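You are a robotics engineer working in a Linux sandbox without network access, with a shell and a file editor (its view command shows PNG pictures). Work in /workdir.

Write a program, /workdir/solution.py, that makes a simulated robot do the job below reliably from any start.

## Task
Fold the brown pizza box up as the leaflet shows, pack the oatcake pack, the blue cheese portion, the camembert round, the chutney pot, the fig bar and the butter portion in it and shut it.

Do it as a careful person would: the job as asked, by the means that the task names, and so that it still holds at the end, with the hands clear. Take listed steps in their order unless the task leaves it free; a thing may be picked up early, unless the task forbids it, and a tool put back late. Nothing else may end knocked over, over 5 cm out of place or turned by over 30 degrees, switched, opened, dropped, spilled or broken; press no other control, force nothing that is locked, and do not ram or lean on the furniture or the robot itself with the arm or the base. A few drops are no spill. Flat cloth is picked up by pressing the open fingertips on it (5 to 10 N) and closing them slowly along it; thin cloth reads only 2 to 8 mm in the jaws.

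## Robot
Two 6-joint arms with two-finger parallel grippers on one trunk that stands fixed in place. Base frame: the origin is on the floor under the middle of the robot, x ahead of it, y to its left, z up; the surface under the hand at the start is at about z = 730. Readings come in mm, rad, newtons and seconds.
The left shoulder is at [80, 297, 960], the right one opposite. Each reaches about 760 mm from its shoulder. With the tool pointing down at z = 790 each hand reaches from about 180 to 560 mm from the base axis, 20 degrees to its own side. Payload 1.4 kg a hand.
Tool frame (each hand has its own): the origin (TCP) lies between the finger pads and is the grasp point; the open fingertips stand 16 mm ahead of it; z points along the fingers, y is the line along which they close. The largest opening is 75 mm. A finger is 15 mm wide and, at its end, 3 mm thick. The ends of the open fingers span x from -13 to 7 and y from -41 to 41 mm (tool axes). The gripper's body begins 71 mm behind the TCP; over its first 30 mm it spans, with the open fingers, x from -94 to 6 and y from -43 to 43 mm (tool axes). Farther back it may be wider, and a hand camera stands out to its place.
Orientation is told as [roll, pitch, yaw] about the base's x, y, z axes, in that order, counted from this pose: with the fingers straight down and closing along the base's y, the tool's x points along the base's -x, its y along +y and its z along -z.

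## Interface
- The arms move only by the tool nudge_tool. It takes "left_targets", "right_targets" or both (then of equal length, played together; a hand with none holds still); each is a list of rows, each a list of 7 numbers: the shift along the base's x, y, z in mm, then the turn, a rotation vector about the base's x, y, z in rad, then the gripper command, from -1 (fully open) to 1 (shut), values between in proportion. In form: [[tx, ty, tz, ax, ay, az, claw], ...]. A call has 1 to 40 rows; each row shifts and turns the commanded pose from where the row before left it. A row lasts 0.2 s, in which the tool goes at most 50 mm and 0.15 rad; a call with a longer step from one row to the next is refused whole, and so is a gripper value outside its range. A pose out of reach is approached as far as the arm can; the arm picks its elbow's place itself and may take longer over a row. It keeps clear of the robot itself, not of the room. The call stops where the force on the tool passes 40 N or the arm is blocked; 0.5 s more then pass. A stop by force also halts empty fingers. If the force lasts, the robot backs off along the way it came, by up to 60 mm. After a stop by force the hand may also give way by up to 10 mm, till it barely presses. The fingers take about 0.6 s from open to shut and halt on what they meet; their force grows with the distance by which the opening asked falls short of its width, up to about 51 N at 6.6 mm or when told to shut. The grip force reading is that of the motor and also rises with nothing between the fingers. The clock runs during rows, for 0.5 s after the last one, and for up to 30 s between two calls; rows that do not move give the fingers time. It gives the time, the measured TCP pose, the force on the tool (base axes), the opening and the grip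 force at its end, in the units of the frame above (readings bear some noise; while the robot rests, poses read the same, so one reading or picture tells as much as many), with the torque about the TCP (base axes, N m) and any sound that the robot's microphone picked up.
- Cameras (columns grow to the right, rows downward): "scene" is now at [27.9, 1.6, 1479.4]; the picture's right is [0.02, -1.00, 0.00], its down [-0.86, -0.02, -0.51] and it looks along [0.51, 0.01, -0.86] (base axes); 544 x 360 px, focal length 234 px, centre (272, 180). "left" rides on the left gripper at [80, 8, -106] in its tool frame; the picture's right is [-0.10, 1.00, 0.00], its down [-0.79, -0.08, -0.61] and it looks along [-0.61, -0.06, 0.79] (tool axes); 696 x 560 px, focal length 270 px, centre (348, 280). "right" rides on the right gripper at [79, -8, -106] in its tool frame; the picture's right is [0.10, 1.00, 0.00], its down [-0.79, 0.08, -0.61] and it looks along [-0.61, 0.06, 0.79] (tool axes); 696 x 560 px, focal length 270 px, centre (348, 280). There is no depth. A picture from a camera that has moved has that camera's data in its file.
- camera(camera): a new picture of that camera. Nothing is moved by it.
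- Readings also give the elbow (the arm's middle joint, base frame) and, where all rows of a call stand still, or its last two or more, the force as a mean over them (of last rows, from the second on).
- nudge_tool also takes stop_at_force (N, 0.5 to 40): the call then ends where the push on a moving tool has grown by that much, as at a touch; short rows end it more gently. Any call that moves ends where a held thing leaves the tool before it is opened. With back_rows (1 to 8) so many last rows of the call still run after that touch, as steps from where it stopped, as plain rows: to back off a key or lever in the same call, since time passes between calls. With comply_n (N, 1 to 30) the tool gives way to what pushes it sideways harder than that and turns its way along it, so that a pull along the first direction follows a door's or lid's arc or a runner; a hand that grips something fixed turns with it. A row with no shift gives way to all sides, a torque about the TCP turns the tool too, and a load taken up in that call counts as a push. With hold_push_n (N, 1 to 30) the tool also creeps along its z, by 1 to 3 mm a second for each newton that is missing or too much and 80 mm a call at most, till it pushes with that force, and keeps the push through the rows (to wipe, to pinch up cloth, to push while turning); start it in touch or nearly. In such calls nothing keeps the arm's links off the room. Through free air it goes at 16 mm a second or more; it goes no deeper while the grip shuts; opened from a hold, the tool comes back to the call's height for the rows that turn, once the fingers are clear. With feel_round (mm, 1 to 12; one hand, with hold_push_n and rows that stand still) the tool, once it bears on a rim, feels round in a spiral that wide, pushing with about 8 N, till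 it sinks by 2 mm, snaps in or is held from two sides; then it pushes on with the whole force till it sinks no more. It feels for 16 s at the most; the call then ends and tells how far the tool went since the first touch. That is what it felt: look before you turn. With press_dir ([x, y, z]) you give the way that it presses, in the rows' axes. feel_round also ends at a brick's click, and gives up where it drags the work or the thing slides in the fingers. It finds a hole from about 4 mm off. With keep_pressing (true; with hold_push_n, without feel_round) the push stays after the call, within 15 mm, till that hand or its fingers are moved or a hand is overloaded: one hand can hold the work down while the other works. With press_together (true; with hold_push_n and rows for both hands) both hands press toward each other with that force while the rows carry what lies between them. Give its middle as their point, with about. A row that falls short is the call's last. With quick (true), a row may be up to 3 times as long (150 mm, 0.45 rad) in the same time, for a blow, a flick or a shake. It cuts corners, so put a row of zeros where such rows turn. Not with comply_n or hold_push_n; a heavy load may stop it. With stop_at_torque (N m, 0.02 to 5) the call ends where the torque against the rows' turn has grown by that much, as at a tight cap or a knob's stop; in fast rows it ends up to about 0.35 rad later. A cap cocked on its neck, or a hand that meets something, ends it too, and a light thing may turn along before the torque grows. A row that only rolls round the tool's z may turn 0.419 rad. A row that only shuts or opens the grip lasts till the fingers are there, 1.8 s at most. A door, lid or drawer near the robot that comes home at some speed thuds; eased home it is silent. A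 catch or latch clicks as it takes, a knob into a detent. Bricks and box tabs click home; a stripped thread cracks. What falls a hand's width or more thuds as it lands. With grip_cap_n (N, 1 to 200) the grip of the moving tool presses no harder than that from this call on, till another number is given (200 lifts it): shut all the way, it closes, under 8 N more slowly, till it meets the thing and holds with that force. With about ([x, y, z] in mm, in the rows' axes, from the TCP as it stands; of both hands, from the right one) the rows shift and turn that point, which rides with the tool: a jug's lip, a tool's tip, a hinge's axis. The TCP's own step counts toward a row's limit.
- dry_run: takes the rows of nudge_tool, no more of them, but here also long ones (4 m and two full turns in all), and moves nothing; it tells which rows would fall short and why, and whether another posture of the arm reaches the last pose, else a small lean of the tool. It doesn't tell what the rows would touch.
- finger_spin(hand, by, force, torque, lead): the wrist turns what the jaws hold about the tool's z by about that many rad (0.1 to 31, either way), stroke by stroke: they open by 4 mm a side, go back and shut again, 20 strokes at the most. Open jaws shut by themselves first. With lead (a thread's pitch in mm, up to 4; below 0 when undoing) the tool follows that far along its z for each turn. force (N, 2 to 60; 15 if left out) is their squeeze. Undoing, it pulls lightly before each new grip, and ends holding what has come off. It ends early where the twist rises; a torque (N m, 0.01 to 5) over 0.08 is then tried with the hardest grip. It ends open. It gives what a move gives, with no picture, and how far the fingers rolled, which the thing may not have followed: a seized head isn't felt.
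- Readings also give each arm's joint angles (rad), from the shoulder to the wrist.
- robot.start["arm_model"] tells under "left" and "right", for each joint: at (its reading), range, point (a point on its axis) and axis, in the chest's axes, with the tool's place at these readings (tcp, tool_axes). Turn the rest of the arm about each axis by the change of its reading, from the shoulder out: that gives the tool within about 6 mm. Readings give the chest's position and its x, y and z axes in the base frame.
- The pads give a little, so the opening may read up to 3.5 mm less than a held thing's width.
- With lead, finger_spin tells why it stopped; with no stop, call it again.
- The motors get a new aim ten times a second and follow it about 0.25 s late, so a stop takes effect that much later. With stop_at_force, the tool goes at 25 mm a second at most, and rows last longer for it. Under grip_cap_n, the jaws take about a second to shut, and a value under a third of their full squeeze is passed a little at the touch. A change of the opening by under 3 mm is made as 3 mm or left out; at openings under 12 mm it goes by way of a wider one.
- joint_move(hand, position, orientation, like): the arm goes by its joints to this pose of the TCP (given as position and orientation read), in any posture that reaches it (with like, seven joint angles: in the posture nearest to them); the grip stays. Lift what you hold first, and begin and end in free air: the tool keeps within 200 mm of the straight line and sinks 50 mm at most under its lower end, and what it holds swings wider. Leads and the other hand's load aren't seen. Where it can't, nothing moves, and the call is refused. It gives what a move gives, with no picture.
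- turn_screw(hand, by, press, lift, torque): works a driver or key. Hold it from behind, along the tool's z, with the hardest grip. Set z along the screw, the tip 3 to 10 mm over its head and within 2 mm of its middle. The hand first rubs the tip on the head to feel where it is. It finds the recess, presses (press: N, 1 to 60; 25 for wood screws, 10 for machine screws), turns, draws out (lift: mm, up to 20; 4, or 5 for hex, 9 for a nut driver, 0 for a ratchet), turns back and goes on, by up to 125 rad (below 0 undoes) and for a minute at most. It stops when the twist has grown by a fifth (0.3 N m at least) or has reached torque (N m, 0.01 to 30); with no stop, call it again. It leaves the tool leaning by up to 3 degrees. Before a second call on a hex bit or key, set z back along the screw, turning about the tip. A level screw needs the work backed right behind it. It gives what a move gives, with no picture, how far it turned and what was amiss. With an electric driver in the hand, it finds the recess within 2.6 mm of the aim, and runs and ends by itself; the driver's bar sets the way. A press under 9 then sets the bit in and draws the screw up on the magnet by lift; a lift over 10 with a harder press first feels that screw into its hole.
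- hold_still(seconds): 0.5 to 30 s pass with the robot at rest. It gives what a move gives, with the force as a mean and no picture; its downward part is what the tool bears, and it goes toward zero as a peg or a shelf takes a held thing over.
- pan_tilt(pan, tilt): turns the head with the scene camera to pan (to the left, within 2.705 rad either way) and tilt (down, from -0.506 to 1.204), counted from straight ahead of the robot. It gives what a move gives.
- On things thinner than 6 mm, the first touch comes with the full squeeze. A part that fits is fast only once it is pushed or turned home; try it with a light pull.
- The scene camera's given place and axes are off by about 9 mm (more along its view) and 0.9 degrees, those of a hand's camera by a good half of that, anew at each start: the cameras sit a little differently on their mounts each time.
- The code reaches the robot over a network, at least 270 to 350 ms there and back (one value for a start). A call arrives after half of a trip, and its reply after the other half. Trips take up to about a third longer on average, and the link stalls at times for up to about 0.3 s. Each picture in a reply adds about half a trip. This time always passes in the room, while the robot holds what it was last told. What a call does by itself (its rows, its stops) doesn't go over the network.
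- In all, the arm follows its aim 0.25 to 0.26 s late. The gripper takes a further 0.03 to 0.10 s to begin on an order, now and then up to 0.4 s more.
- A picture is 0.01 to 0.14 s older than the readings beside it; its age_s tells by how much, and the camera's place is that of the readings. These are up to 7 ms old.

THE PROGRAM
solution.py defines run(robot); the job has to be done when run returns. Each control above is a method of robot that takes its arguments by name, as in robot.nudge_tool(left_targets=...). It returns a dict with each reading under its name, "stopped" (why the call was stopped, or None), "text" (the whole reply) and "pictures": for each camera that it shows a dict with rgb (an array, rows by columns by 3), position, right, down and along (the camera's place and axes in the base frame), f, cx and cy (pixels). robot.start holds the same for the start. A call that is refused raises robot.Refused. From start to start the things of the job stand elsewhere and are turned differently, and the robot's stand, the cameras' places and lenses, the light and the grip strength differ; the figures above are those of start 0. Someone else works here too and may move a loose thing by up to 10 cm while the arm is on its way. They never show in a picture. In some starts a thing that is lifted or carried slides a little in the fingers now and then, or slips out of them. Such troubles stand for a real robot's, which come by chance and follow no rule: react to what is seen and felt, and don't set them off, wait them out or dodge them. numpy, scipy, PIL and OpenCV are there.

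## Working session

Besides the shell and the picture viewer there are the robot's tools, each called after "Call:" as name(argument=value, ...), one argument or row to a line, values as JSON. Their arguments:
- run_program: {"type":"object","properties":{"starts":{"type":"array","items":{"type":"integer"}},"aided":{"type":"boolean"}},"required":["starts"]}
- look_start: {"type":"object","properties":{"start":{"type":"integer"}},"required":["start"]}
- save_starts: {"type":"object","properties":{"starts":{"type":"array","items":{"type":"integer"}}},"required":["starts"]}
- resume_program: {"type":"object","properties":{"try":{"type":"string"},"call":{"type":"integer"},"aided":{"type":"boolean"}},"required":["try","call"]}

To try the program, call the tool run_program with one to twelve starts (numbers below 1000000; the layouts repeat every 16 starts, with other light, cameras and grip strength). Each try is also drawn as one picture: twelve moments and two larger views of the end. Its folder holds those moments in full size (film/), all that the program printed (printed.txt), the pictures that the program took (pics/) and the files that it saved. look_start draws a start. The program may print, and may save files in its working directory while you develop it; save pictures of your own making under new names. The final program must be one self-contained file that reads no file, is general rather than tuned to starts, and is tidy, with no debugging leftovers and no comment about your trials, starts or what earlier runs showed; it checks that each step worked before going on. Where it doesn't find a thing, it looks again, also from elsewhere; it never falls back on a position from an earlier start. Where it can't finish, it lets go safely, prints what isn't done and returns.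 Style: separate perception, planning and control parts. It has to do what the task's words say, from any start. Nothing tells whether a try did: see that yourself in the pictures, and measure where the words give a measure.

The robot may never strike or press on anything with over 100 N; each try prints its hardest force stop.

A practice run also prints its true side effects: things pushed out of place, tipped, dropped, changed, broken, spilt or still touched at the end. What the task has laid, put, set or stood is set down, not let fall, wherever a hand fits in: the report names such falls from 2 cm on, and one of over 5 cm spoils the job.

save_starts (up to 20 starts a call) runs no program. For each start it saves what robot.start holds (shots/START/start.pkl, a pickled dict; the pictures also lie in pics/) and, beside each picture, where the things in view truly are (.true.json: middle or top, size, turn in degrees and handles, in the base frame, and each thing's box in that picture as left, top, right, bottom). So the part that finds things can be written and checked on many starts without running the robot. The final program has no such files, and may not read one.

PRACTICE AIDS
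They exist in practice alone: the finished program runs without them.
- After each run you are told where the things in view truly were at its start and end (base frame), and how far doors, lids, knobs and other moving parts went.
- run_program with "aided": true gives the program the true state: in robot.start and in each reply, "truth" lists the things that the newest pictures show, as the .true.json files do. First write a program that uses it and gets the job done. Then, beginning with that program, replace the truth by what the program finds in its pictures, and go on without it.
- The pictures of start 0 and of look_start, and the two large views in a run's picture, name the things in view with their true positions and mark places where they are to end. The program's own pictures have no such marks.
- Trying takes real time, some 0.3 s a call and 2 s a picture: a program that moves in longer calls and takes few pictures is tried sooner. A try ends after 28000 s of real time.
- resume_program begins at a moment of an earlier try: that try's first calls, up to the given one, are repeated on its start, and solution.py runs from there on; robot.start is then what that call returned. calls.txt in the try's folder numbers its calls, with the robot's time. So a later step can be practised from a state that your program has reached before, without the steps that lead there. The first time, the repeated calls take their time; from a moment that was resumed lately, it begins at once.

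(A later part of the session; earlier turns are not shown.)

```bash
cd /workdir && cat src/d_ctl.py dev.py fake2.py mk.sh fk.sh
```

```text
# ======================================================================================= control

FRICTION = np.array([0.0048, 0.017, 0.012, 0.013, 0.012, 0.010])    # dead band of each joint, rad
STIFFNESS = np.array([80, 80, 80, 10, 10, 10.0])                     # N m / rad
FLEX = rad([0.2, 0.03, 0.11, 0.4, 0.32, 0.3])                        # bend that the readings miss, rad / N m
HOVER, SHUT, NONE = 72.0, 75.0, np.zeros(3)


class Interrupted(Exception):
    """A move was stopped, refused or is out of reach."""


def clearance(spheres, others):
    return (norm(spheres[:, None, :3] - others[:, :3], axis=2) - spheres[:, None, 3] - others[:, 3]).min(initial=np.inf)


class Hand:
    """Turns aims for a fingertip (pose, width, push) into rows that allow for the arm's errors, sag and friction."""

    def __init__(self, name, start):
        self.name = name
        self.arm = self.nominal = Arm(start, name)
        self.offsets, self.gains = np.zeros((2, 6))
        self.aim = SimpleNamespace(width=75.0, squeeze=0.0, finger=0, load=0.0)
        self.restart(start)
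        self.adrift = False

    def true_joints(self, joints):
        return joints + self.offsets + self.gains * (joints - self.arm.home)

    def nominal_joints(self, q):
        return (q - self.offsets + self.gains * self.arm.home) / (1 + self.gains)

    def calibrate(self, arm, offsets, gains):
        joints = self.nominal_joints(self.aim.q)
        self.arm, self.offsets, self.gains = arm, offsets, gains
        self.aim.q = self.true_joints(joints)
        self.sent = copy.copy(self.aim)

    def read(self, reply):
        self.read_pose = (np.array(reply[self.name + '_position']),
                          Rotation.from_euler('xyz', reply[self.name + '_orientation']).as_matrix() @ DOWN_POSE)
        self.read_joints = self.nominal.follow(*self.read_pose, np.array(reply[self.name + '_joint angles'])[JOINTS], -0.1)[0]
        self.bent_joints = self.read_joints + FLEX * (self.arm.gravity(self.read_joints) - self.aim.torque)
        self.width, self.grip = reply[self.name + '_gripper_width'], reply[self.name + '_gripper_force']

    def restart(self, reply):
        """Aim at where the arm is, as the robot does after a stop."""
        aim = self.aim
        aim.torque, aim.lead, aim.force, aim.moment = np.zeros(6), np.zeros(6), NONE, NONE
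        self.read(reply)
        aim.q, aim.plain, aim.pose = self.q, self.read_joints, self.read_pose
        self.rows, self.sent, self.adrift = [], copy.copy(aim), True

    def cancel(self):
        self.rows, self.aim = [], copy.copy(self.sent)

    @property
    def q(self):
        return self.true_joints(self.bent_joints)

    def tip(self, finger=0):
        """Where the fingertip is, and the tool's orientation."""
        p, R = self.arm.pose(self.q)
        return p + R @ tip_offset(finger, self.width), R

    def aimed_tip(self, finger=0):
        p, R = self.arm.pose(self.aim.q)
        return p + R @ tip_offset(finger, self.aim.width), R

    def spheres(self):
        return self.arm.spheres(self.aim.q, self.aim.width)

    def holds(self, least, most):
        return least <= self.width <= most

    def joints_for(self, point, R, finger=0, width=0.0):
        """Joint angles that put the fingertip there, clear of their limits and of the trunk, or None."""
        q = self.arm.solve(point - R @ tip_offset(finger, width), R)
        if q is None:
            return None
        joints, (x, _, z, radius) = self.nominal_joints(q), self.arm.spheres(q, width)[12:].T
        free = np.minimum(joints - self.arm.low, self.arm.high - joints).min() > 0.03
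        trunk = np.hypot(np.maximum(x - 135, 0), np.maximum(abs(z - 845) - 45, 0)) - radius
        return q if free and trunk.min() > 15 else None

    def reaches(self, point, R, finger=0, width=0.0):
        return self.joints_for(point, R, finger, width) is not None

    def bearing(self, point):
        return deg(np.arctan2(*(point - self.arm.points[0])[1::-1]))

    def leaned(self, point, R):
        """The orientation nearest to R, leaning to or from the shoulder, in which the point is reached."""
        axis = cross(point - self.arm.points[0], UP)
        for lean in sorted(range(-45, 70, 3), key=abs):
            if self.reaches(point, turn(axis, lean) @ R):
                return turn(axis, lean) @ R
        raise Interrupted('out of reach')

    def claw(self):
        return float(np.clip(1 - 2 * (self.aim.width - self.aim.squeeze) / 75, -1, 1))

    def add_row(self, q, lead=1.0):
        aim = self.aim
        p, R, points, axes = self.arm.chain(q)
        aim.torque = cross(axes, p + R @ tip_offset(aim.load, aim.width) - points) @ aim.force / 1000 + axes @ aim.moment
        plain = self.nominal_joints(q) - FLEX * self.arm.gravity(q) + aim.torque * (FLEX + 1 / STIFFNESS)
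        aim.lead = np.clip(aim.lead + 4 * (plain - aim.plain), -FRICTION * lead, FRICTION * lead)
        pose = self.nominal.pose(np.clip(plain + aim.lead, self.arm.low + 0.01, self.arm.high - 0.01))
        step = np.r_[pose[0] - aim.pose[0], turn_between(aim.pose[1], pose[1])]
        count = int(max(norm(step[:3]) / 49, norm(step[3:]) / 0.148)) + 1
        self.rows += [[*map(float, step / count), self.claw()]] * count
        aim.q, aim.plain, aim.pose = q, plain, pose

    def rest(self, count):
        self.rows += [[0.0] * 6 + [self.claw()]] * count

    def go(self, point=None, R=None, width=None, squeeze=0.0, finger=None, force=NONE, moment=NONE, load=None,
           speed=120.0, swing=0.55):
        """Move the fingertip straight to a point, where it pushes with `force` and twists with `moment`.

        What is left out stays, but for the push. `load` shares the push between the fingers (-1 to 1)."""
        aim, old = self.aim, copy.copy(self.aim)
        aim.finger = aim.finger if finger is None else finger
        start, facing = self.aimed_tip(aim.finger)
        point, rotation = start if point is None else point, NONE if R is None else turn_between(facing, R)
        width, aim.squeeze = (aim.width, aim.squeeze) if width is None else (width, squeeze)
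        ends = {'width': width, 'force': force, 'moment': moment, 'load': aim.finger if load is None else load}
        count = int(max(max(norm(point - start), abs(width - old.width)) / speed / 0.2, norm(rotation) / swing / 0.2,
                        norm(force - old.force) / 4)) + 1
        for share in np.arange(1, count + 1) / count:
            for key, end in ends.items():
                setattr(aim, key, getattr(old, key) + (end - getattr(old, key)) * share)
            R = spin(rotation * share) @ facing
            q, short = self.arm.follow(start + (point - start) * share - R @ tip_offset(aim.finger, aim.width), R, aim.q)
            if short > 15:
                raise Interrupted('out of reach')
            self.add_row(q)

    def route(self, target, height):
        """Joint angles on the way to `target`: up to the height if need be, across, and down."""
        (start, _), end = self.aimed_tip(), self.arm.pose(target)
        end = end[0] + end[1] @ tip_offset(0, 0)
        corners = [start, np.r_[start[:2], max(start[2], TABLE + height)], np.r_[end[:2], max(end[2], TABLE + height)], end]
        postures, path = [self.aim.q, self.aim.q, target, target], []
        for a, b, qa, qb in zip(corners, corners[1:], postures, postures[1:]):
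            swing = max(norm(turn_between(self.arm.pose(qa)[1], self.arm.pose(qb)[1])), 0.8 * abs(qb - qa).max())
            count = int(np.ceil(max(norm(b - a) / 45, swing / 0.14) - 0.05))
            for share in np.arange(1, count + 1) / max(count, 1):
                q = qa + (qb - qa) * share
                R = self.arm.pose(q)[1]
                path.append(self.arm.follow(a + (b - a) * share - R @ tip_offset(0, 0), R, q, 0.04)[0])
        return path + [target]

    def travel(self, point, R, width, finger, obstacles):
        """Go through free air, as low as the obstacles (spheres) allow."""
        target = self.joints_for(point, R, finger, 0 if width is None else width)
        if target is None:
            raise Interrupted('out of reach')
        aim, ends, routes = self.aim, [self.aim.q, target], []
        wanted = min([12] + [clearance(self.arm.spheres(q, aim.width), obstacles) - 2 for q in ends])
        for height in (HOVER, 130, 200, 270, 330):
            path = self.route(target, height)
            routes.append((min(wanted, *(clearance(self.arm.spheres(q, aim.width), obstacles) for q in path)), -height, path))
            if routes[-1][0] == wanted:
                break
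        aim.force, aim.moment, aim.finger = NONE, NONE, finger
        for q in max(routes, key=lambda r: r[:2])[2]:
            if width is not None and self.aimed_tip()[0][2] > TABLE + HOVER - 15:
                aim.width, aim.squeeze = width, 0.0
            self.add_row(q)
        if width is not None:
            aim.width, aim.squeeze = width, 0.0
        self.rest(2)


class Body:
    """Both hands, and the calls to the robot."""

    def __init__(self, robot):
        self.robot = robot
        self.hands = self.left, self.right = Hand('left', robot.start), Hand('right', robot.start)
        self.reply, self.heard = robot.start, ''

    def other(self, hand):
        return self.left if hand is self.right else self.right

    def take(self, reply):
        self.reply = reply
        self.heard += str(reply.get('heard', ''))
        for hand in self.hands:
            hand.read(reply)
            hand.adrift |= any(key.startswith(hand.name + ' hand out of reach') for key in reply)

    def play(self, cap=None):
        """Send the rows that the hands have gathered; `cap` limits their grip from here on."""
        moving = [hand for hand in self.hands if hand.rows]
        count = max([len(hand.rows) for hand in moving], default=0)
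        for hand in moving:
            hand.rest(count - len(hand.rows))
        for first in range(0, count, 40):
            call = {hand.name + '_targets': hand.rows[first:first + 40] for hand in moving}
            try:
                self.take(self.robot.nudge_tool(**call, **({} if cap is None else {'grip_cap_n': cap})))
                trouble = self.reply['stopped']
            except self.robot.Refused as refusal:
                trouble = str(refusal)
            if trouble:
                for hand in moving:
                    hand.restart(self.reply)
                raise Interrupted(trouble)
        for hand in moving:
            hand.rows, hand.sent = [], copy.copy(hand.aim)

    def wait(self, seconds):
        self.play()
        self.take(self.robot.hold_still(seconds=seconds))

    def settle(self, hand, cap=None):
        """Play the rows, then take out what the joints' friction has left of the way."""
        self.play(cap)
        for _ in range(2):
            if norm((hand.tip()[0] - hand.aimed_tip()[0])[:2]) < 2.5:
                break
            hand.aim.lead = hand.aim.lead + hand.aim.q - hand.q
            hand.add_row(hand.aim.q, lead=1.8)
            hand.rest(1)
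            self.play()

    def regain(self, hand):
        """In free air: make the robot's commanded pose known again after a stop."""
        position, R = hand.aim.pose
        angles = Rotation.from_matrix(R @ DOWN_POSE).as_euler('xyz')
        try:
            self.take(self.robot.joint_move(hand=hand.name, position=position.tolist(), orientation=angles.tolist(),
                                            like=list(self.reply[hand.name + '_joint angles'])))
            hand.adrift = False
        except self.robot.Refused:
            hand.adrift = True

    def withdraw(self, hand):
        """Let go, draw the fingers out along themselves and rise."""
        hand.restart(self.reply)
        for step in range(4):
            point, R = hand.tip()
            rise = TABLE + HOVER - point[2]
            if step and rise < 12:
                break
            try:
                if step == 0:
                    hand.go(width=min(hand.width + 22, 75), finger=0)
                    hand.rest(2)
                    point = point - 35 * R[:, 2]
                    hand.go(point, hand.leaned(point, R), speed=70)
                point = point + UP * max(TABLE + HOVER + 5 - point[2], 10)
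                hand.go(point, hand.leaned(point, R))
                hand.rest(1)
                self.play(cap=200)
            except Interrupted:
                hand.cancel()
            hand.restart(self.reply)
        self.regain(hand)

    def shoot(self, hand):
        self.play()
        other = self.other(hand)
        picture = self.robot.camera(camera=hand.name)['pictures'][hand.name]
        return Shot(picture, hand.name, hand.nominal, hand.read_joints, hand.bent_joints, hand.width,
                    other.arm.spheres(other.q, other.width))


# ------------------------------------------------------------------ development harness (not part of the program)
import os, pickle, time, functools, traceback
TN={'right side':'near side','left side':'far side','right front ear':'near front ear','left front ear':'far front ear','right back ear':'near back ear','left back ear':'far back ear','front wall':'front','wall top':'rim','inner wall':'inner','back wall':'back','lid':'lid','lid flap':'flap','right lid wing':'near wing','left lid wing':'far wing'}
SH={n:''.join(w[0] for w in n.split()).upper() if ' ' in n else n for n in NAMES}
ints=lambda v:' '.join(f'{x:.0f}' for x in v)
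class Dev:
    def __init__(s,robot):
        s.robot=robot; s.start=robot.start; s.Refused=robot.Refused; s.n=0; s.t=0; s.A={n:0. for n in NAMES}; s.shown=dict(s.A); s.box=None; s.tilt=0; s.T={}; s.f=open('log.txt','w'); s.shots=[]; s.points={}; s.bench=None; s.note(robot.start); s.fits=[]
    def log(s,*a): print(*a,file=s.f,flush=True)
    def note(s,r):
        s.t=r.get('time_s',s.t)
        for t in r.get('truth') or []:
            n=t['name'].replace('brown pizza box ',''); s.T[t['name']]=t
            if n in TN: s.A[TN[n]]=t['now']
            if t['name']=='brown pizza box': s.box=np.r_[t['centre'][:2],t['yaw']%360-180]; s.tilt=t['tilt']
    def truth(s):
        if s.box is None: return ''
        ch=[n for n in NAMES if abs(s.A[n]-s.shown[n])>1.9]; s.shown.update({n:s.A[n] for n in ch})
        return '| '+' '.join(f'{SH[n]}={s.A[n]:.0f}' for n in ch)+f' [{ints(s.box)}{" t%d"%s.tilt if s.tilt else ""}]'
    def __getattr__(s,k):
        def call(**kw):
            s.n+=1
            try: r=getattr(s.robot,k)(**kw)
            except s.Refused as e: s.log('  REFUSED',k,e); raise
            s.note(r); s.last=(k,kw)
            if r.get('stopped'): s.log('  STOP',s.n,r['stopped'][:130])
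            for key,v in r.items():
                if key not in('stopped','text','time_s','chest position','chest axes','head pan, tilt','truth','pictures') and not key.startswith(('left_','right_')) and 'joints allow' not in key and not key.startswith('stop'): s.log('  EXTRA',s.n,key,str(v)[:110])
            return r
        return call
def felt(h):
    p,R,P,A=h.arm.chain(h.q); J=cross(A,h.tip(h.aim.finger)[0]-P)/1000; w=1/(FRICTION*STIFFNESS)
    return np.linalg.lstsq(J*w[:,None],STIFFNESS*(h.aim.plain+h.aim.lead*.5-h.read_joints)*w,rcond=None)[0]
def wrap(cls,name,before=None,after=None):
    f=getattr(cls,name)
    @functools.wraps(f)
    def g(self,*a,**k):
        if before: before(self,*a,**k)
        try: r=f(self,*a,**k)
        except Interrupted as e:
            if not hasattr(e,'said'): e.said=1; D.log('  INTERRUPTED',name,str(e)[:60],[f'{t.name}:{t.lineno}' for t in traceback.extract_tb(e.__traceback__) if t.name!='g'][-4:])
            raise
        if after: after(self,r,*a,**k)
        return r
    setattr(cls,name,g)
def on_take(b,r,reply):
    k,kw=D.last; F=D.bench.frame; out=[]
    for h in b.hands:
        if h.name+'_targets' in kw or k=='hold_still' and h.aim.squeeze:
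            (t,R),(g,Rg)=h.tip(h.aim.finger),h.aimed_tip(h.aim.finger)
            out.append(f"{h.name[0].upper()}({ints(F.local(t))}) e({ints((t-g)@F.R)}) r({ints(deg(turn_between(Rg,R))@F.R)}) f({ints(felt(h)@F.R)}) w{h.width:.0f} g{h.grip:.0f}")
    D.log(f'  {D.n} {D.t:.0f}s',*out,D.truth())
def on_shoot(b,shot,hand):
    B=D.bench.belief; d={k:v for k,v in shot.__dict__.items() if k in('name','joints','mount','mount_axes','width','other_spheres')}
    d.update(n=D.n,pic={k:v for k,v in shot.picture.items() if k!='rgb'},mean=B.mean.copy(),cov=B.cov.astype('f4'),doubts=dict(D.bench.doubts),box=D.box,A=dict(D.A),read=hand.read_joints,foods={f.name:D.T.get(f.name) for f in D.bench.foods}); D.shots.append(d)
def on_accept(B,ok,score,mean,cov,found):
    e='' if D.box is None else f'err({ints(mean[B.PLACE]-D.box)}) '+' '.join(f'{SH[n]}{a-D.A[n]:+.0f}' for n,a in zip(NAMES,mean[B.ANGLES]) if abs(a-D.A[n])>3.5 and n not in riders(D.bench.doubts))
    D.shots[-1].update(after=mean.copy(),ok=ok,score=score,found=found)
    D.log(f'  {D.n} look{len(D.shots)-1} {D.shots[-1]["name"][0]} {"ok" if ok else "REJECT"} {found:.2f}/{score:.0f} ({ints(mean[B.PLACE])})',e,D.truth())
def on_seek(f,r,shot,camera,spots):
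    t=D.T.get(f.name); e='' if t is None or r[0] is None else ints(np.r_[r[0][:2]-t['centre'][:2],0 if f.round else (r[0][2]-t['yaw'])%180-90])
    D.log(f'    {f.name[:7]} {r[1]:.2f} at({"" if r[0] is None else ints(r[0])}) err({e})')
def snapshot():
    b=D.bench; keep=lambda o,skip:{k:v for k,v in o.__dict__.items() if k not in skip}
    return pickle.dumps(dict(belief=(b.belief.mean,b.belief.cov),hands=[keep(h,('arm','nominal')) for h in b.body.hands],foods=[(f.place,f.floor) for f in b.foods],site=b.site and b.site.__dict__,bench=keep(b,('body','left','right','belief','foods','site')),
        folder=keep(D.folder,('bench','body','belief','left','right')),packed=[f.name for f in D.packer.packed],dev=(D.A,D.box,D.T)))
def restore(S):
    b=D.bench; S=pickle.loads(S); b.belief.mean,b.belief.cov=S['belief']; b.__dict__.update(S['bench']); D.folder.__dict__.update(S['folder']); D.A,D.box,D.T=S['dev']
    for h,d in zip(b.body.hands,S['hands']): h.__dict__.update(d)
    b.calibrate()
    for f,(p,z) in zip(b.foods,S['foods']): f.place,f.floor=p,z
    D.packer.packed=[f for f in b.foods if f.name in S['packed']]
    if S['site']: b.site=Site(*S['site']['args']); b.site.args=S['site']['args']
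def dev_run(robot,only=None,resume=None,patch=None):
    global D
    D=Dev(robot); bench=D.bench=Bench(D); folder=D.folder=Folder(bench); packer=D.packer=Packer(bench); steps=job(bench,folder,packer)
    wrap(Body,'take',after=on_take); wrap(Body,'shoot',after=on_shoot); wrap(Belief,'accept',after=on_accept); wrap(Food,'seek',after=on_seek)
    wrap(Site,'__init__',after=lambda s,r,*a:(setattr(s,'args',a),D.log(' site',ints(a))))
    fmt=lambda a:getattr(a,'name',None) or (f'{a.food.name[:7]} {a.hand.name} L{a.lengthwise:d} p{a.pitch}' if isinstance(a,Grasp) else f'({ints(a)})' if isinstance(a,(np.ndarray,tuple)) else f'{a:.0f}' if isinstance(a,float) else str(a) if isinstance(a,(str,int)) else '')
    for cls,names in((Folder,'lift roll_up bend_over pin turn_ear sweep seat_tabs hold_front'),(Bench,'drag carry grip_near_side search free_hands'),(Packer,'take stow take_stock'),(Body,'withdraw regain')):
        for n in names.split(): wrap(cls,n,before=lambda s,*a,n=n,**k:D.log(' >',n,*map(fmt,a if n!='sweep' else ())))
    wrap(Folder,'measure',after=lambda s,r,n:D.log(f' = {n} {r:.0f} (true {D.A[n]:.0f}) over {s.overfold.get(n,0):.0f}'))
    if patch: patch(D)
    def staged(name,step):
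        def g(self=None):
            if not any(h.rows for h in bench.body.hands): D.points[D.n]=(name,snapshot())
            D.log(f'# {name} n={D.n} t={D.t:.0f} cpu={time.process_time():.0f}')
            try: return step()
            except Interrupted as e:
                if not hasattr(e,'said'): D.log('  INTERRUPTED',str(e)[:60],[f'{t.name}:{t.lineno}' for t in traceback.extract_tb(e.__traceback__) if t.name!='g'][-4:])
                raise
        return g
    if resume:
        D.n=resume[1]; D.points={k:v for k,v in pickle.load(open(f'/workdir/runs/{resume[0]}/points.pkl','rb')).items() if k<=D.n}; name,S=D.points[D.n]; restore(S)
        steps=steps[[s[0] for s in steps].index(name):]
    if only: steps=[s for s in steps if any(w in s[0] for w in only)]
    try: work(bench,[(n,staged(n,f),k) for n,f,k in steps])
    except Exception: D.log(traceback.format_exc()); print(traceback.format_exc()[-400:])
    finally:
        D.log(f'# END n={D.n} t={D.t:.0f}',' '.join(f'{SH[n]}={a:.0f}' for n,a in D.A.items())); pickle.dump(D.shots,open('shots.pkl','wb')); pickle.dump(D.points,open('points.pkl','wb'))
def this_start():
    import re; m=re.search(r'start(\d+)',os.getcwd()); return int(m.group(1)) if m else 0
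"""kinematic stand-in: happy path of the plan, flags unreachable poses, near collisions"""
import sys,os,pickle,numpy as np
sys.path.insert(0,'/workdir'); from lay import truth
G={}; exec(compile(open('/workdir/solution.py').read(),'solution.py','exec'),G); globals().update({k:v for k,v in G.items() if not k.startswith('__')})
EDGE={i:342 for i in(0,2,4,6,7,12,14,15,8)}
class Fake:
    class Refused(Exception): pass
    def __init__(s,i):
        s.start=pickle.load(open(f'/workdir/shots/{i}/start.pkl','rb')); s.r={k:v for k,v in s.start.items() if k!='pictures'}; s.A={h:Arm(s.start,h) for h in('left','right')}
        s.p={h:np.array(s.r[h+'_position']) for h in s.A}; s.R={h:Rotation.from_euler('xyz',s.r[h+'_orientation']).as_matrix()@DOWN_POSE for h in s.A}; s.q={h:np.array(s.r[h+'_joint angles'])[JOINTS] for h in s.A}; s.t=0; s.said=set()
    def flag(s,k,*a):
        if (k,G['D'].n) not in s.said: s.said.add((k,G['D'].n)); G['D'].log('  !!',k,G['D'].n,*a)
    def nudge_tool(s,left_targets=None,right_targets=None,**kw):
        R={h:r for h,r in(('left',left_targets),('right',right_targets)) if r}; n=len(next(iter(R.values()))); assert 1<=n<=40 and all(len(r)==n for r in R.values()); H={h.name:h for h in G['D'].bench.body.hands}
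        for k in range(n):
            for h,rows in R.items():
                r=rows[k]; assert norm(r[:3])<=50 and norm(r[3:6])<=.15 and abs(r[6])<=1
                s.p[h]=s.p[h]+r[:3]; s.R[h]=spin(r[3:6])@s.R[h]; s.q[h],e=s.A[h].follow(s.p[h],s.R[h],s.q[h]); s.r[h+'_gripper_width']=(1-r[6])*37.5
                if e>4: s.flag('SHORT',h,round(e))
                S=s.A[h].spheres(s.q[h],40)[12:]; g=(np.hypot(np.maximum(S[:,0]-135,0),np.maximum(abs(S[:,2]-845)-45,0))-S[:,3]).min()
                if g<12: s.flag('PLATE',h,round(g))
            g=clearance(*[s.A[h].spheres(s.q[h],s.r[h+'_gripper_width']) for h in s.A])
            if g<5: s.flag('ARMGAP',round(g))
        for h in R:
            p,Rr=s.A[h].pose(H[h].aim.plain-H[h].aim.torque/STIFFNESS)
            s.r[h+'_position']=list(p); s.r[h+'_orientation']=list(Rotation.from_matrix(Rr@DOWN_POSE).as_euler('xyz')); s.r[h+'_joint angles']=list(np.insert(s.q[h],2,0))
            if H[h].aim.squeeze: s.r[h+'_gripper_width']=H[h].aim.width
        s.t+=n*.2+.85; s.r['time_s']=s.t
        return dict(s.r,stopped=None,**({'heard':'click, click'} if kw.get('grip_cap_n')==5 else {}))
    def hold_still(s,seconds): s.t+=seconds+.3; s.r['time_s']=s.t; return dict(s.r,stopped=None)
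    def joint_move(s,**k): return s.hold_still(1)
    def camera(s,camera): s.t+=.5; return dict(pictures=s.start['pictures'])
i=int(sys.argv[1]); T=truth(i); b=T['brown pizza box']
def find(B,*a):
    if not G['D'].bench.located: B.reset(B.PLACE,[*b['centre'][:2],b['yaw']%360-180],(2,2,1))
    return True
def track(B,shot,unknown=None,doubtful=()):
    if unknown and 'inner' in unknown: B.set_angle('inner',B.angle('inner'),1)
    if unknown and 'lid' in unknown: B.set_angle('lid',max(B.angle('lid'),81),1)
    return True
def seek(f,shot,camera,spots):
    p=f.place if f in G['D'].packer.packed else np.r_[T[f.name]['centre'][:2],T[f.name]['yaw']+90]
    return p,float(norm(spots-p[:2],axis=1).min()<8)
Belief.find,Belief.track,Food.seek=find,track,seek; Shot.mask_robot=lambda *a:0; G['table_edge']=lambda v:EDGE.get(i,242)
os.makedirs(f'/tmp/fake/start{i}',exist_ok=True); os.chdir(f'/tmp/fake/start{i}'); G['run'](Fake(i))
#!/bin/bash
# mk.sh 'args of dev_run'   |  mk.sh final
cd /workdir
if [ "$1" == final ]; then cat src/*.py > solution.py; else (cat src/*.py dev.py; printf "def run(robot): dev_run(robot,$1)\n") > solution.py; fi
#!/bin/bash
cd /workdir; echo "$@" | tr ' ' '\n' | xargs -P2 -I{} sh -c 'OMP_NUM_THREADS=1 python3 fake2.py {} >/tmp/fk{}.out 2>&1'
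for i in "$@"; do echo "== $i $(tail -c 200 /tmp/fk$i.out | tr '\n' ' ') $(tail -1 /tmp/fake/start$i/log.txt | cut -c1-24)"; awk '/^#/{s=$0} /^ >/{o=$0} /!!|INTERR/{k=s o $1 $2; sub(/ n=.*cpu=[0-9]*/,"",k); if(!(k in seen)){seen[k]=1; t=s; sub(/ n=.*/,"",t); print t,o,$0}}' /tmp/fake/start$i/log.txt | cut -c1-190 | head -${N:-8}; done
```

```bash
cd /workdir && sed -n 1,360p src/e_plan.py
```

```text
# ====================================================================================== planning

class Frame:
    """The box's axes at a place (x, y, yaw)."""

    def __init__(self, place):
        self.place, self.R = np.array(place, float), turn(UP, place[2])
        self.origin, self.X, self.Y = np.array([place[0], place[1], TABLE]), self.R[:, 0], self.R[:, 1]

    def at(self, x, y, z):
        return self.origin + self.R @ (x, y, z)

    def local(self, points):
        return (points - self.origin) @ self.R

    def front_tool(self, roll, lean):
        """Jaws across the front wall; the fingers point to the front by `roll`, away from the robot by `lean`."""
        along = (self.Y * sin(roll) - UP * cos(roll)) * cos(lean) + self.X * sin(lean)
        return tool_axes(along, self.Y * cos(roll) + UP * sin(roll))

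    def on_lid(self, back, lid, x, along, height):
        """A point of the lid for these angles of back wall and lid, `height` off its inner face."""
        wall, top, normal = (np.array([0, -cos(a), sin(a)]) for a in (back, back + lid, back + lid + 90))
        return self.at(*(np.array([x, -99.2, CARD / 2]) + 49 * wall + along * top + height * normal))


class Crease:
    """The spot where a crease of the lying blank is worked, and the finger that stands inside it."""

    SPOTS = {'near side': (-94, 0, -1), 'far side': (94, 0, 1), 'inner': (-25, 151.5, -1), 'flap': (-25, -336.5, 1),
             'near wing': (-89.6, -257, -1), 'far wing': (89.6, -257, 1)}

    def __init__(self, name, place):
        frame, (x, y, self.finger) = Frame(place), self.SPOTS[name]
        self.name, self.length = name, PANELS[name].length
        self.point, self.out = frame.at(x, y, CARD), frame.R @ PANELS[name].out
        self.axis = cross(self.out, UP)

    def tool(self, roll, lean=0):
        """Jaws across the crease, rolled the way that the panel folds."""
        return tool_axes(self.out * sin(roll) - UP * cos(roll), -self.finger * self.out) @ turn(EY, -lean)

    def astride(self, roll, height, aside=0):
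        """Tool pose with the fingertips `height` up a panel that stands at 90 + roll degrees."""
        R = self.tool(roll)
        return self.point - UP * CARD / 2 - height * R[:, 2] - aside * self.finger * R[:, 1], R

    def place_for(self, x, yaw):
        """The box's place that has this spot at x, and at its present y."""
        return np.r_[(x, self.point[1]) - (turn(UP, yaw) @ [*self.SPOTS[self.name][:2], 0])[:2], yaw]


class Site:
    """Places for the box that suit the arms' reach and keep clear of the table's edge, the tray and the back."""

    def __init__(self, edge, back, tray):
        self.edge = edge
        self.near_crease = max(edge - 4, 314)
        far_x, near_x = np.clip(back - 150, edge + 55, 405), max(edge + 100, 400)
        self.walls = np.array([far_x, min(-220, tray - 232), 0])
        self.front = np.array([near_x, min(-130, tray - 232), 0])
        lid_y = min(-90, tray - 135)
        self.rolled = np.array([near_x, max(self.front[1], min(lid_y, -130)), 0])
        self.near_wing = np.array([self.near_crease + 98, lid_y, 0])
        self.far_wing = np.array([far_x, lid_y, 0])
        self.packing = np.array([max(edge + 95, 405), lid_y, 0])


def first(options, test):
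    for option in options:
        if test(option):
            return option
    raise Interrupted('out of reach')


class Bench:
    """What all steps share: looking, going about, moving the box and trying again."""

    PARK = {'left': (np.array([300, 370, 930.0]), upright(0)), 'right': (np.array([270, -560, 930.0]), upright(-30))}

    def __init__(self, robot):
        self.body = Body(robot)
        self.left, self.right = self.body.hands
        self.belief = Belief({hand.name: hand.nominal for hand in self.body.hands})
        self.foods, self.site, self.doubts, self.located = foods(), None, {}, False
        self.calibrate()

    @property
    def frame(self):
        return Frame(self.belief.place)

    def calibrate(self):
        for hand in self.body.hands:
            hand.calibrate(*self.belief.true_arm(hand.name))

    def persist(self, step, tries):
        """Repeat a step till it reports that it is done; after a mishap, free the hands first."""
        for _ in range(tries):
            try:
                if step():
                    return True
            except Interrupted:
                self.free_hands()
        return False

    def free_hands(self):
        for hand in self.body.hands:
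            hand.cancel()
        for hand in self.body.hands:
            if hand.adrift or hand.aim.squeeze or hand.tip()[0][2] < TABLE + HOVER - 15:
                self.body.withdraw(hand)
        self.belief.loosen(10, 3)

    def travel(self, hand, point, R, width=None, finger=0):
        if hand.adrift and not hand.rows and hand.tip()[0][2] > TABLE + HOVER - 20:
            self.body.regain(hand)
        turns, shifts = panel_poses(self.belief.place, self.belief.angles)
        box = np.einsum('nij,nj->ni', turns[EDGE_PANEL], EDGE_POINT) + shifts[EDGE_PANEL]
        box = box[(box[:, 2] > TABLE + 30) & self.located]
        hand.travel(point, R, width, finger, np.r_[np.c_[box, np.full(len(box), 2)], self.body.other(hand).spheres()])

    def hover(self, hand, point, heading):
        self.travel(hand, point, hand.leaned(point, upright(heading)), 75)

    def park(self, hand):
        if norm(hand.aimed_tip()[0] - self.PARK[hand.name][0]) > 30:
            self.travel(hand, *self.PARK[hand.name])

    def stand_clear(self):
        self.body.play()
        self.free_hands()
        for hand in self.body.hands:
            self.park(hand)
            self.body.play()
        return True

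    def expect(self, name, angle, low=None, high=None):
        """Note what a crease should be at now; with a range, it is sought there at the next inspection."""
        self.belief.set_angle(name, angle, 3)
        self.doubts.pop(name, None)
        if low is not None:
            self.doubts[name] = (low, high)

    def look(self, hand, measure=()):
        """Update the belief from where the hand is, and seek the named creases. Gives the shot, or None."""
        shot = self.body.shoot(hand)
        unknown = {name: self.doubts[name] for name in measure if name in self.doubts}
        if not self.belief.track(shot, unknown, [name for name in self.doubts if name not in unknown]):
            return None
        self.doubts = {name: span for name, span in self.doubts.items() if name not in unknown}
        self.calibrate()
        return shot

    def inspect(self, hand, spot, heading, measure=()):
        """Look at the box with the fingertips at a spot of its frame; search for it if it isn't there."""
        for _ in range(2):
            self.hover(hand, self.frame.at(*spot), self.belief.place[2] + heading)
            shot = self.look(hand, measure)
            if shot:
                return shot
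            self.search()
        raise Interrupted('box not recognised')

    def confirm(self, hand):
        """Look from where the hand is, before it acts."""
        if not self.look(hand):
            self.free_hands()
            self.search()
            raise Interrupted('box not where expected')

    def search(self):
        """Find the box from high up, wherever it lies on the table."""
        self.park(self.left)
        for x, y, heading in ((380, -270, 0), (370, -170, 10), (340, -380, 15)):
            self.hover(self.right, np.array([x, y, 985.0]), heading)
            shot = self.body.shoot(self.right)
            if self.belief.find(shot, np.arange(280, 640, 8.0), np.arange(-420, 40, 8.0), np.arange(-45, 40, 3.0), self.doubts):
                self.located = True
                self.calibrate()
                return shot
        raise Interrupted('box not found')

    def seek_foods(self, shot, wanted, spots, least=0.5):
        """Update the places of those foods that show near the spots; gives the others."""
        camera, missing = self.belief.camera(shot)[0], []
        for food in wanted:
            place, quality = food.seek(shot, camera, spots)
            if quality > least:
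                food.place = place
            else:
                missing.append(food)
        return missing

    def food_shot(self, hand):
        shot = self.body.shoot(hand)
        shot.mask_robot(*self.belief.camera(shot)[:2])
        return shot

    def scout(self, wanted):
        """Look for foods over the tray's side of the table, from one place after another."""
        for x, y, heading in ((370, 130, -20), (420, 210, -10), (330, 20, -20), (300, 200, 10), (420, 60, -60)):
            if wanted:
                self.hover(self.left, np.array([x, y, 930.0]), heading)
                wanted = self.seek_foods(self.food_shot(self.left), wanted, spots_around((460, 130), 250))
        return wanted

    def survey(self):
        """Find box, foods and table edge; the views from all sides also calibrate the arms."""
        shots = [self.search(), self.inspect(self.right, (-20, -150, 115), 70)]
        self.hover(self.left, np.array([370, 130, 945.0]), -20)
        shots += [self.inspect(self.right, (-30, -90, 95), -30), self.look(self.left) or self.food_shot(self.left)]
        missing = self.scout(self.seek_foods(shots[-1], self.foods, spots_around((460, 130), 250)))
        places = np.array([food.place[:2] for food in self.foods if food not in missing], 'f4')
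        if len(places) < 4:
            return False
        centre, size, angle = cv2.minAreaRect(places)
        tray = cv2.boxPoints((centre, np.add(size, 100), angle))[:, 1].min()
        turns, shifts = panel_poses(self.belief.place, self.belief.angles)
        blank = EDGE_POINT @ turns[0].T + shifts[0]
        edge = table_edge([(shot, self.belief.camera(shot)[0]) for shot in shots])
        self.site = Site(edge, blank[:, 0].max(), max(tray, blank[:, 1].max()))
        self.park(self.left)
        return True

    def drag(self, shift):
        """Slide the flat blank under a fingertip."""
        hand, start = self.right, self.frame.at(-35, -55, CARD)
        end = start + 1.1 * shift
        facing = upright(hand.bearing(start))
        R, last = hand.leaned(start + 3 * UP, hand.leaned(start + HOVER * UP, facing)), hand.leaned(end, facing)
        self.travel(hand, start + HOVER * UP, R, 12)
        hand.go(start + 6 * UP, speed=90)
        hand.go(start, force=-9 * UP)
        hand.go(start + 4 * unit(shift), force=3.5 * unit(shift) - 9 * UP)
        hand.go(end, last, force=3.5 * unit(shift) - 9 * UP, speed=50)
        hand.rest(1)
        hand.go()
        hand.go(end + HOVER * UP, hand.leaned(end + HOVER * UP, last))
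        self.body.play()
        self.belief.place[:2] += shift[:2]
        self.belief.loosen(6 + 0.15 * norm(shift), 3)

    def grip_near_side(self, y, lean):
        hand, frame = self.right, self.frame
        crease, point = Crease('near side', frame.place), frame.at(-94, y, 23)
        self.travel(hand, point + 52 * UP + 3 * crease.out, crease.tool(1, lean), 50)
        hand.go(point + 3 * crease.out, speed=80)
        hand.go(point, width=3, squeeze=SHUT)
        hand.rest(4)
        self.body.play(cap=200)
        if not hand.holds(1, 10):
            raise Interrupted('missed the side wall')

    def shift(self, hands, end, start=None):
        """Carry the held box over the table to another place."""
        start = self.frame if start is None else Frame(start)
        way = end - start.place
        count = int(norm(way * [1, 1, 5]) / 20) + 1
        for hand in hands:
            (point, R), force = hand.aimed_tip(hand.aim.finger), hand.aim.force
            for share in np.arange(1, count + 1) / count:
                frame = Frame(start.place + way * share)
                hand.go(frame.at(*start.local(point)), frame.R @ start.R.T @ R, force=force, speed=200)
            hand.rest(1)
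        self.belief.place[:] = end
        self.belief.loosen(4, 1 + 0.15 * abs(way[2]))

    def let_go(self, hand, width=40):
        hand.go()
        hand.go(width=width)
        hand.rest(1)
        point, R = hand.aimed_tip(hand.aim.finger)
        point = np.r_[point[:2], max(TABLE + HOVER + 4, point[2] + 20)]
        hand.go(point, hand.leaned(point, R))
        self.body.play(cap=200)

    def astray(self, place, slack=(18, 30, 7)):
        return (abs(self.belief.place - place) > slack).any()

    def carry(self, place):
        """Move the box by its near side wall."""
        self.grip_near_side(20, 0)
        self.shift([self.right], place)
        self.let_go(self.right)


class Folder:
    """Folds the blank as the leaflet shows."""

    def __init__(self, bench):
        self.bench, self.body, self.belief = bench, bench.body, bench.belief
        self.left, self.right = bench.left, bench.right
        self.overfold, self.lifts = {}, 0

    def measure(self, name):
        """The angle of a crease of the lying blank, seen from inside it."""
        x, y, _ = Crease.SPOTS[name]
        spot = np.array([x, y, HOVER + 6]) - 90 * PANELS[name].out
        self.bench.inspect(self.right, spot, 0 if name in ('inner', 'flap') else 90, [name])
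        return self.belief.angle(name)

    def land(self, crease, inset, roll, push, load, width):
        """Press the inner finger on the card beside a crease, the outer one beyond the panel's edge."""
        hand, point = self.right, crease.point - inset * crease.out
        self.bench.travel(hand, point + (HOVER - 5) * UP, crease.tool(roll), width, crease.finger)
        hand.go(point + 20 * UP, speed=80)
        hand.rest(1)
        self.body.settle(hand, cap=200)
        hand.go(point + 2 * UP, speed=35)
        hand.rest(1)
        hand.go(point, force=-push * UP, load=load * crease.finger)
        self.body.play()
        self.belief.loosen(9, 2.5)

    def leave(self, crease, roll, width):
        hand = self.right
        point = hand.aimed_tip(crease.finger)[0]
        hand.go(point, crease.tool(roll), hand.width, 2, force=-6 * UP)
        hand.go(width=width, force=-6 * UP)
        hand.go(point + 5 * UP)
        hand.go(point + HOVER * UP, crease.tool(0))
        self.body.play(cap=200)

    def lift(self, crease, inset=18, top=24):
        """Pinch a flat panel's edge against the finger that pins the card, and roll it off the table."""
        hand, force = self.right, -20 * UP - 3 * crease.out
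        self.bench.expect(crease.name, 12, 0, 30)
        self.land(crease, inset, -4, 20, 0.2, min(crease.length + inset + 10, 75))
        hand.go(width=crease.length + inset - 2, squeeze=8, force=force, load=0.3 * crease.finger)
        hand.rest(2)
        self.body.play(cap=14)
        hand.go(R=crease.tool(8), width=hand.width, squeeze=25, force=force, swing=0.14)
        hand.go(R=crease.tool(top), force=force, swing=0.25)
        self.body.play()
        self.leave(crease, top - 12, 75)

    def roll_up(self, crease, angle, top=52, inset=8):
        """Hold a lifted panel between its edge and its crease, and roll it further."""
        hand, out = self.right, crease.out
        top = first(range(top, 20, -2), lambda roll: hand.reaches(crease.point, crease.tool(roll + 1), crease.finger, 45))
        width = inset + crease.length * cos(angle + 3) + 1.5 * sin(angle)
        self.bench.expect(crease.name, 28, 0, 48)
        self.land(crease, inset, -3, 19, 0.6 if angle < 15 else 1, min(width + 18, 75))
        hand.go(crease.point - (inset - 3) * out, width=width, squeeze=10, force=-19 * UP - 2 * out)
        hand.rest(3)
        self.body.play(cap=11)
        hand.go(R=crease.tool(0.4 * top), width=hand.width, squeeze=25, force=-18 * UP - out, moment=0.25 * crease.axis, swing=0.3)
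        self.body.play(cap=14)
        hand.go(R=crease.tool(top), width=hand.width, squeeze=25, force=-15 * UP, moment=0.4 * crease.axis, swing=0.25)
        self.body.play(cap=17)
        self.leave(crease, top - 22, 68)

    def bend_over(self, crease, angle, top, work, end):
        """Take a half-raised panel by its faces and, with the box at `work`, bend it so far over that it
        springs back to upright. The box is left at `end`."""
        hand, name, length = self.right, crease.name, crease.length
        roll = first(np.arange(max(-14, angle - 92), 12, 2), lambda r: all(hand.reaches(*crease.astride(r, h, 20)) for h in (10, 70)))
        gap = 90 + roll - angle
```

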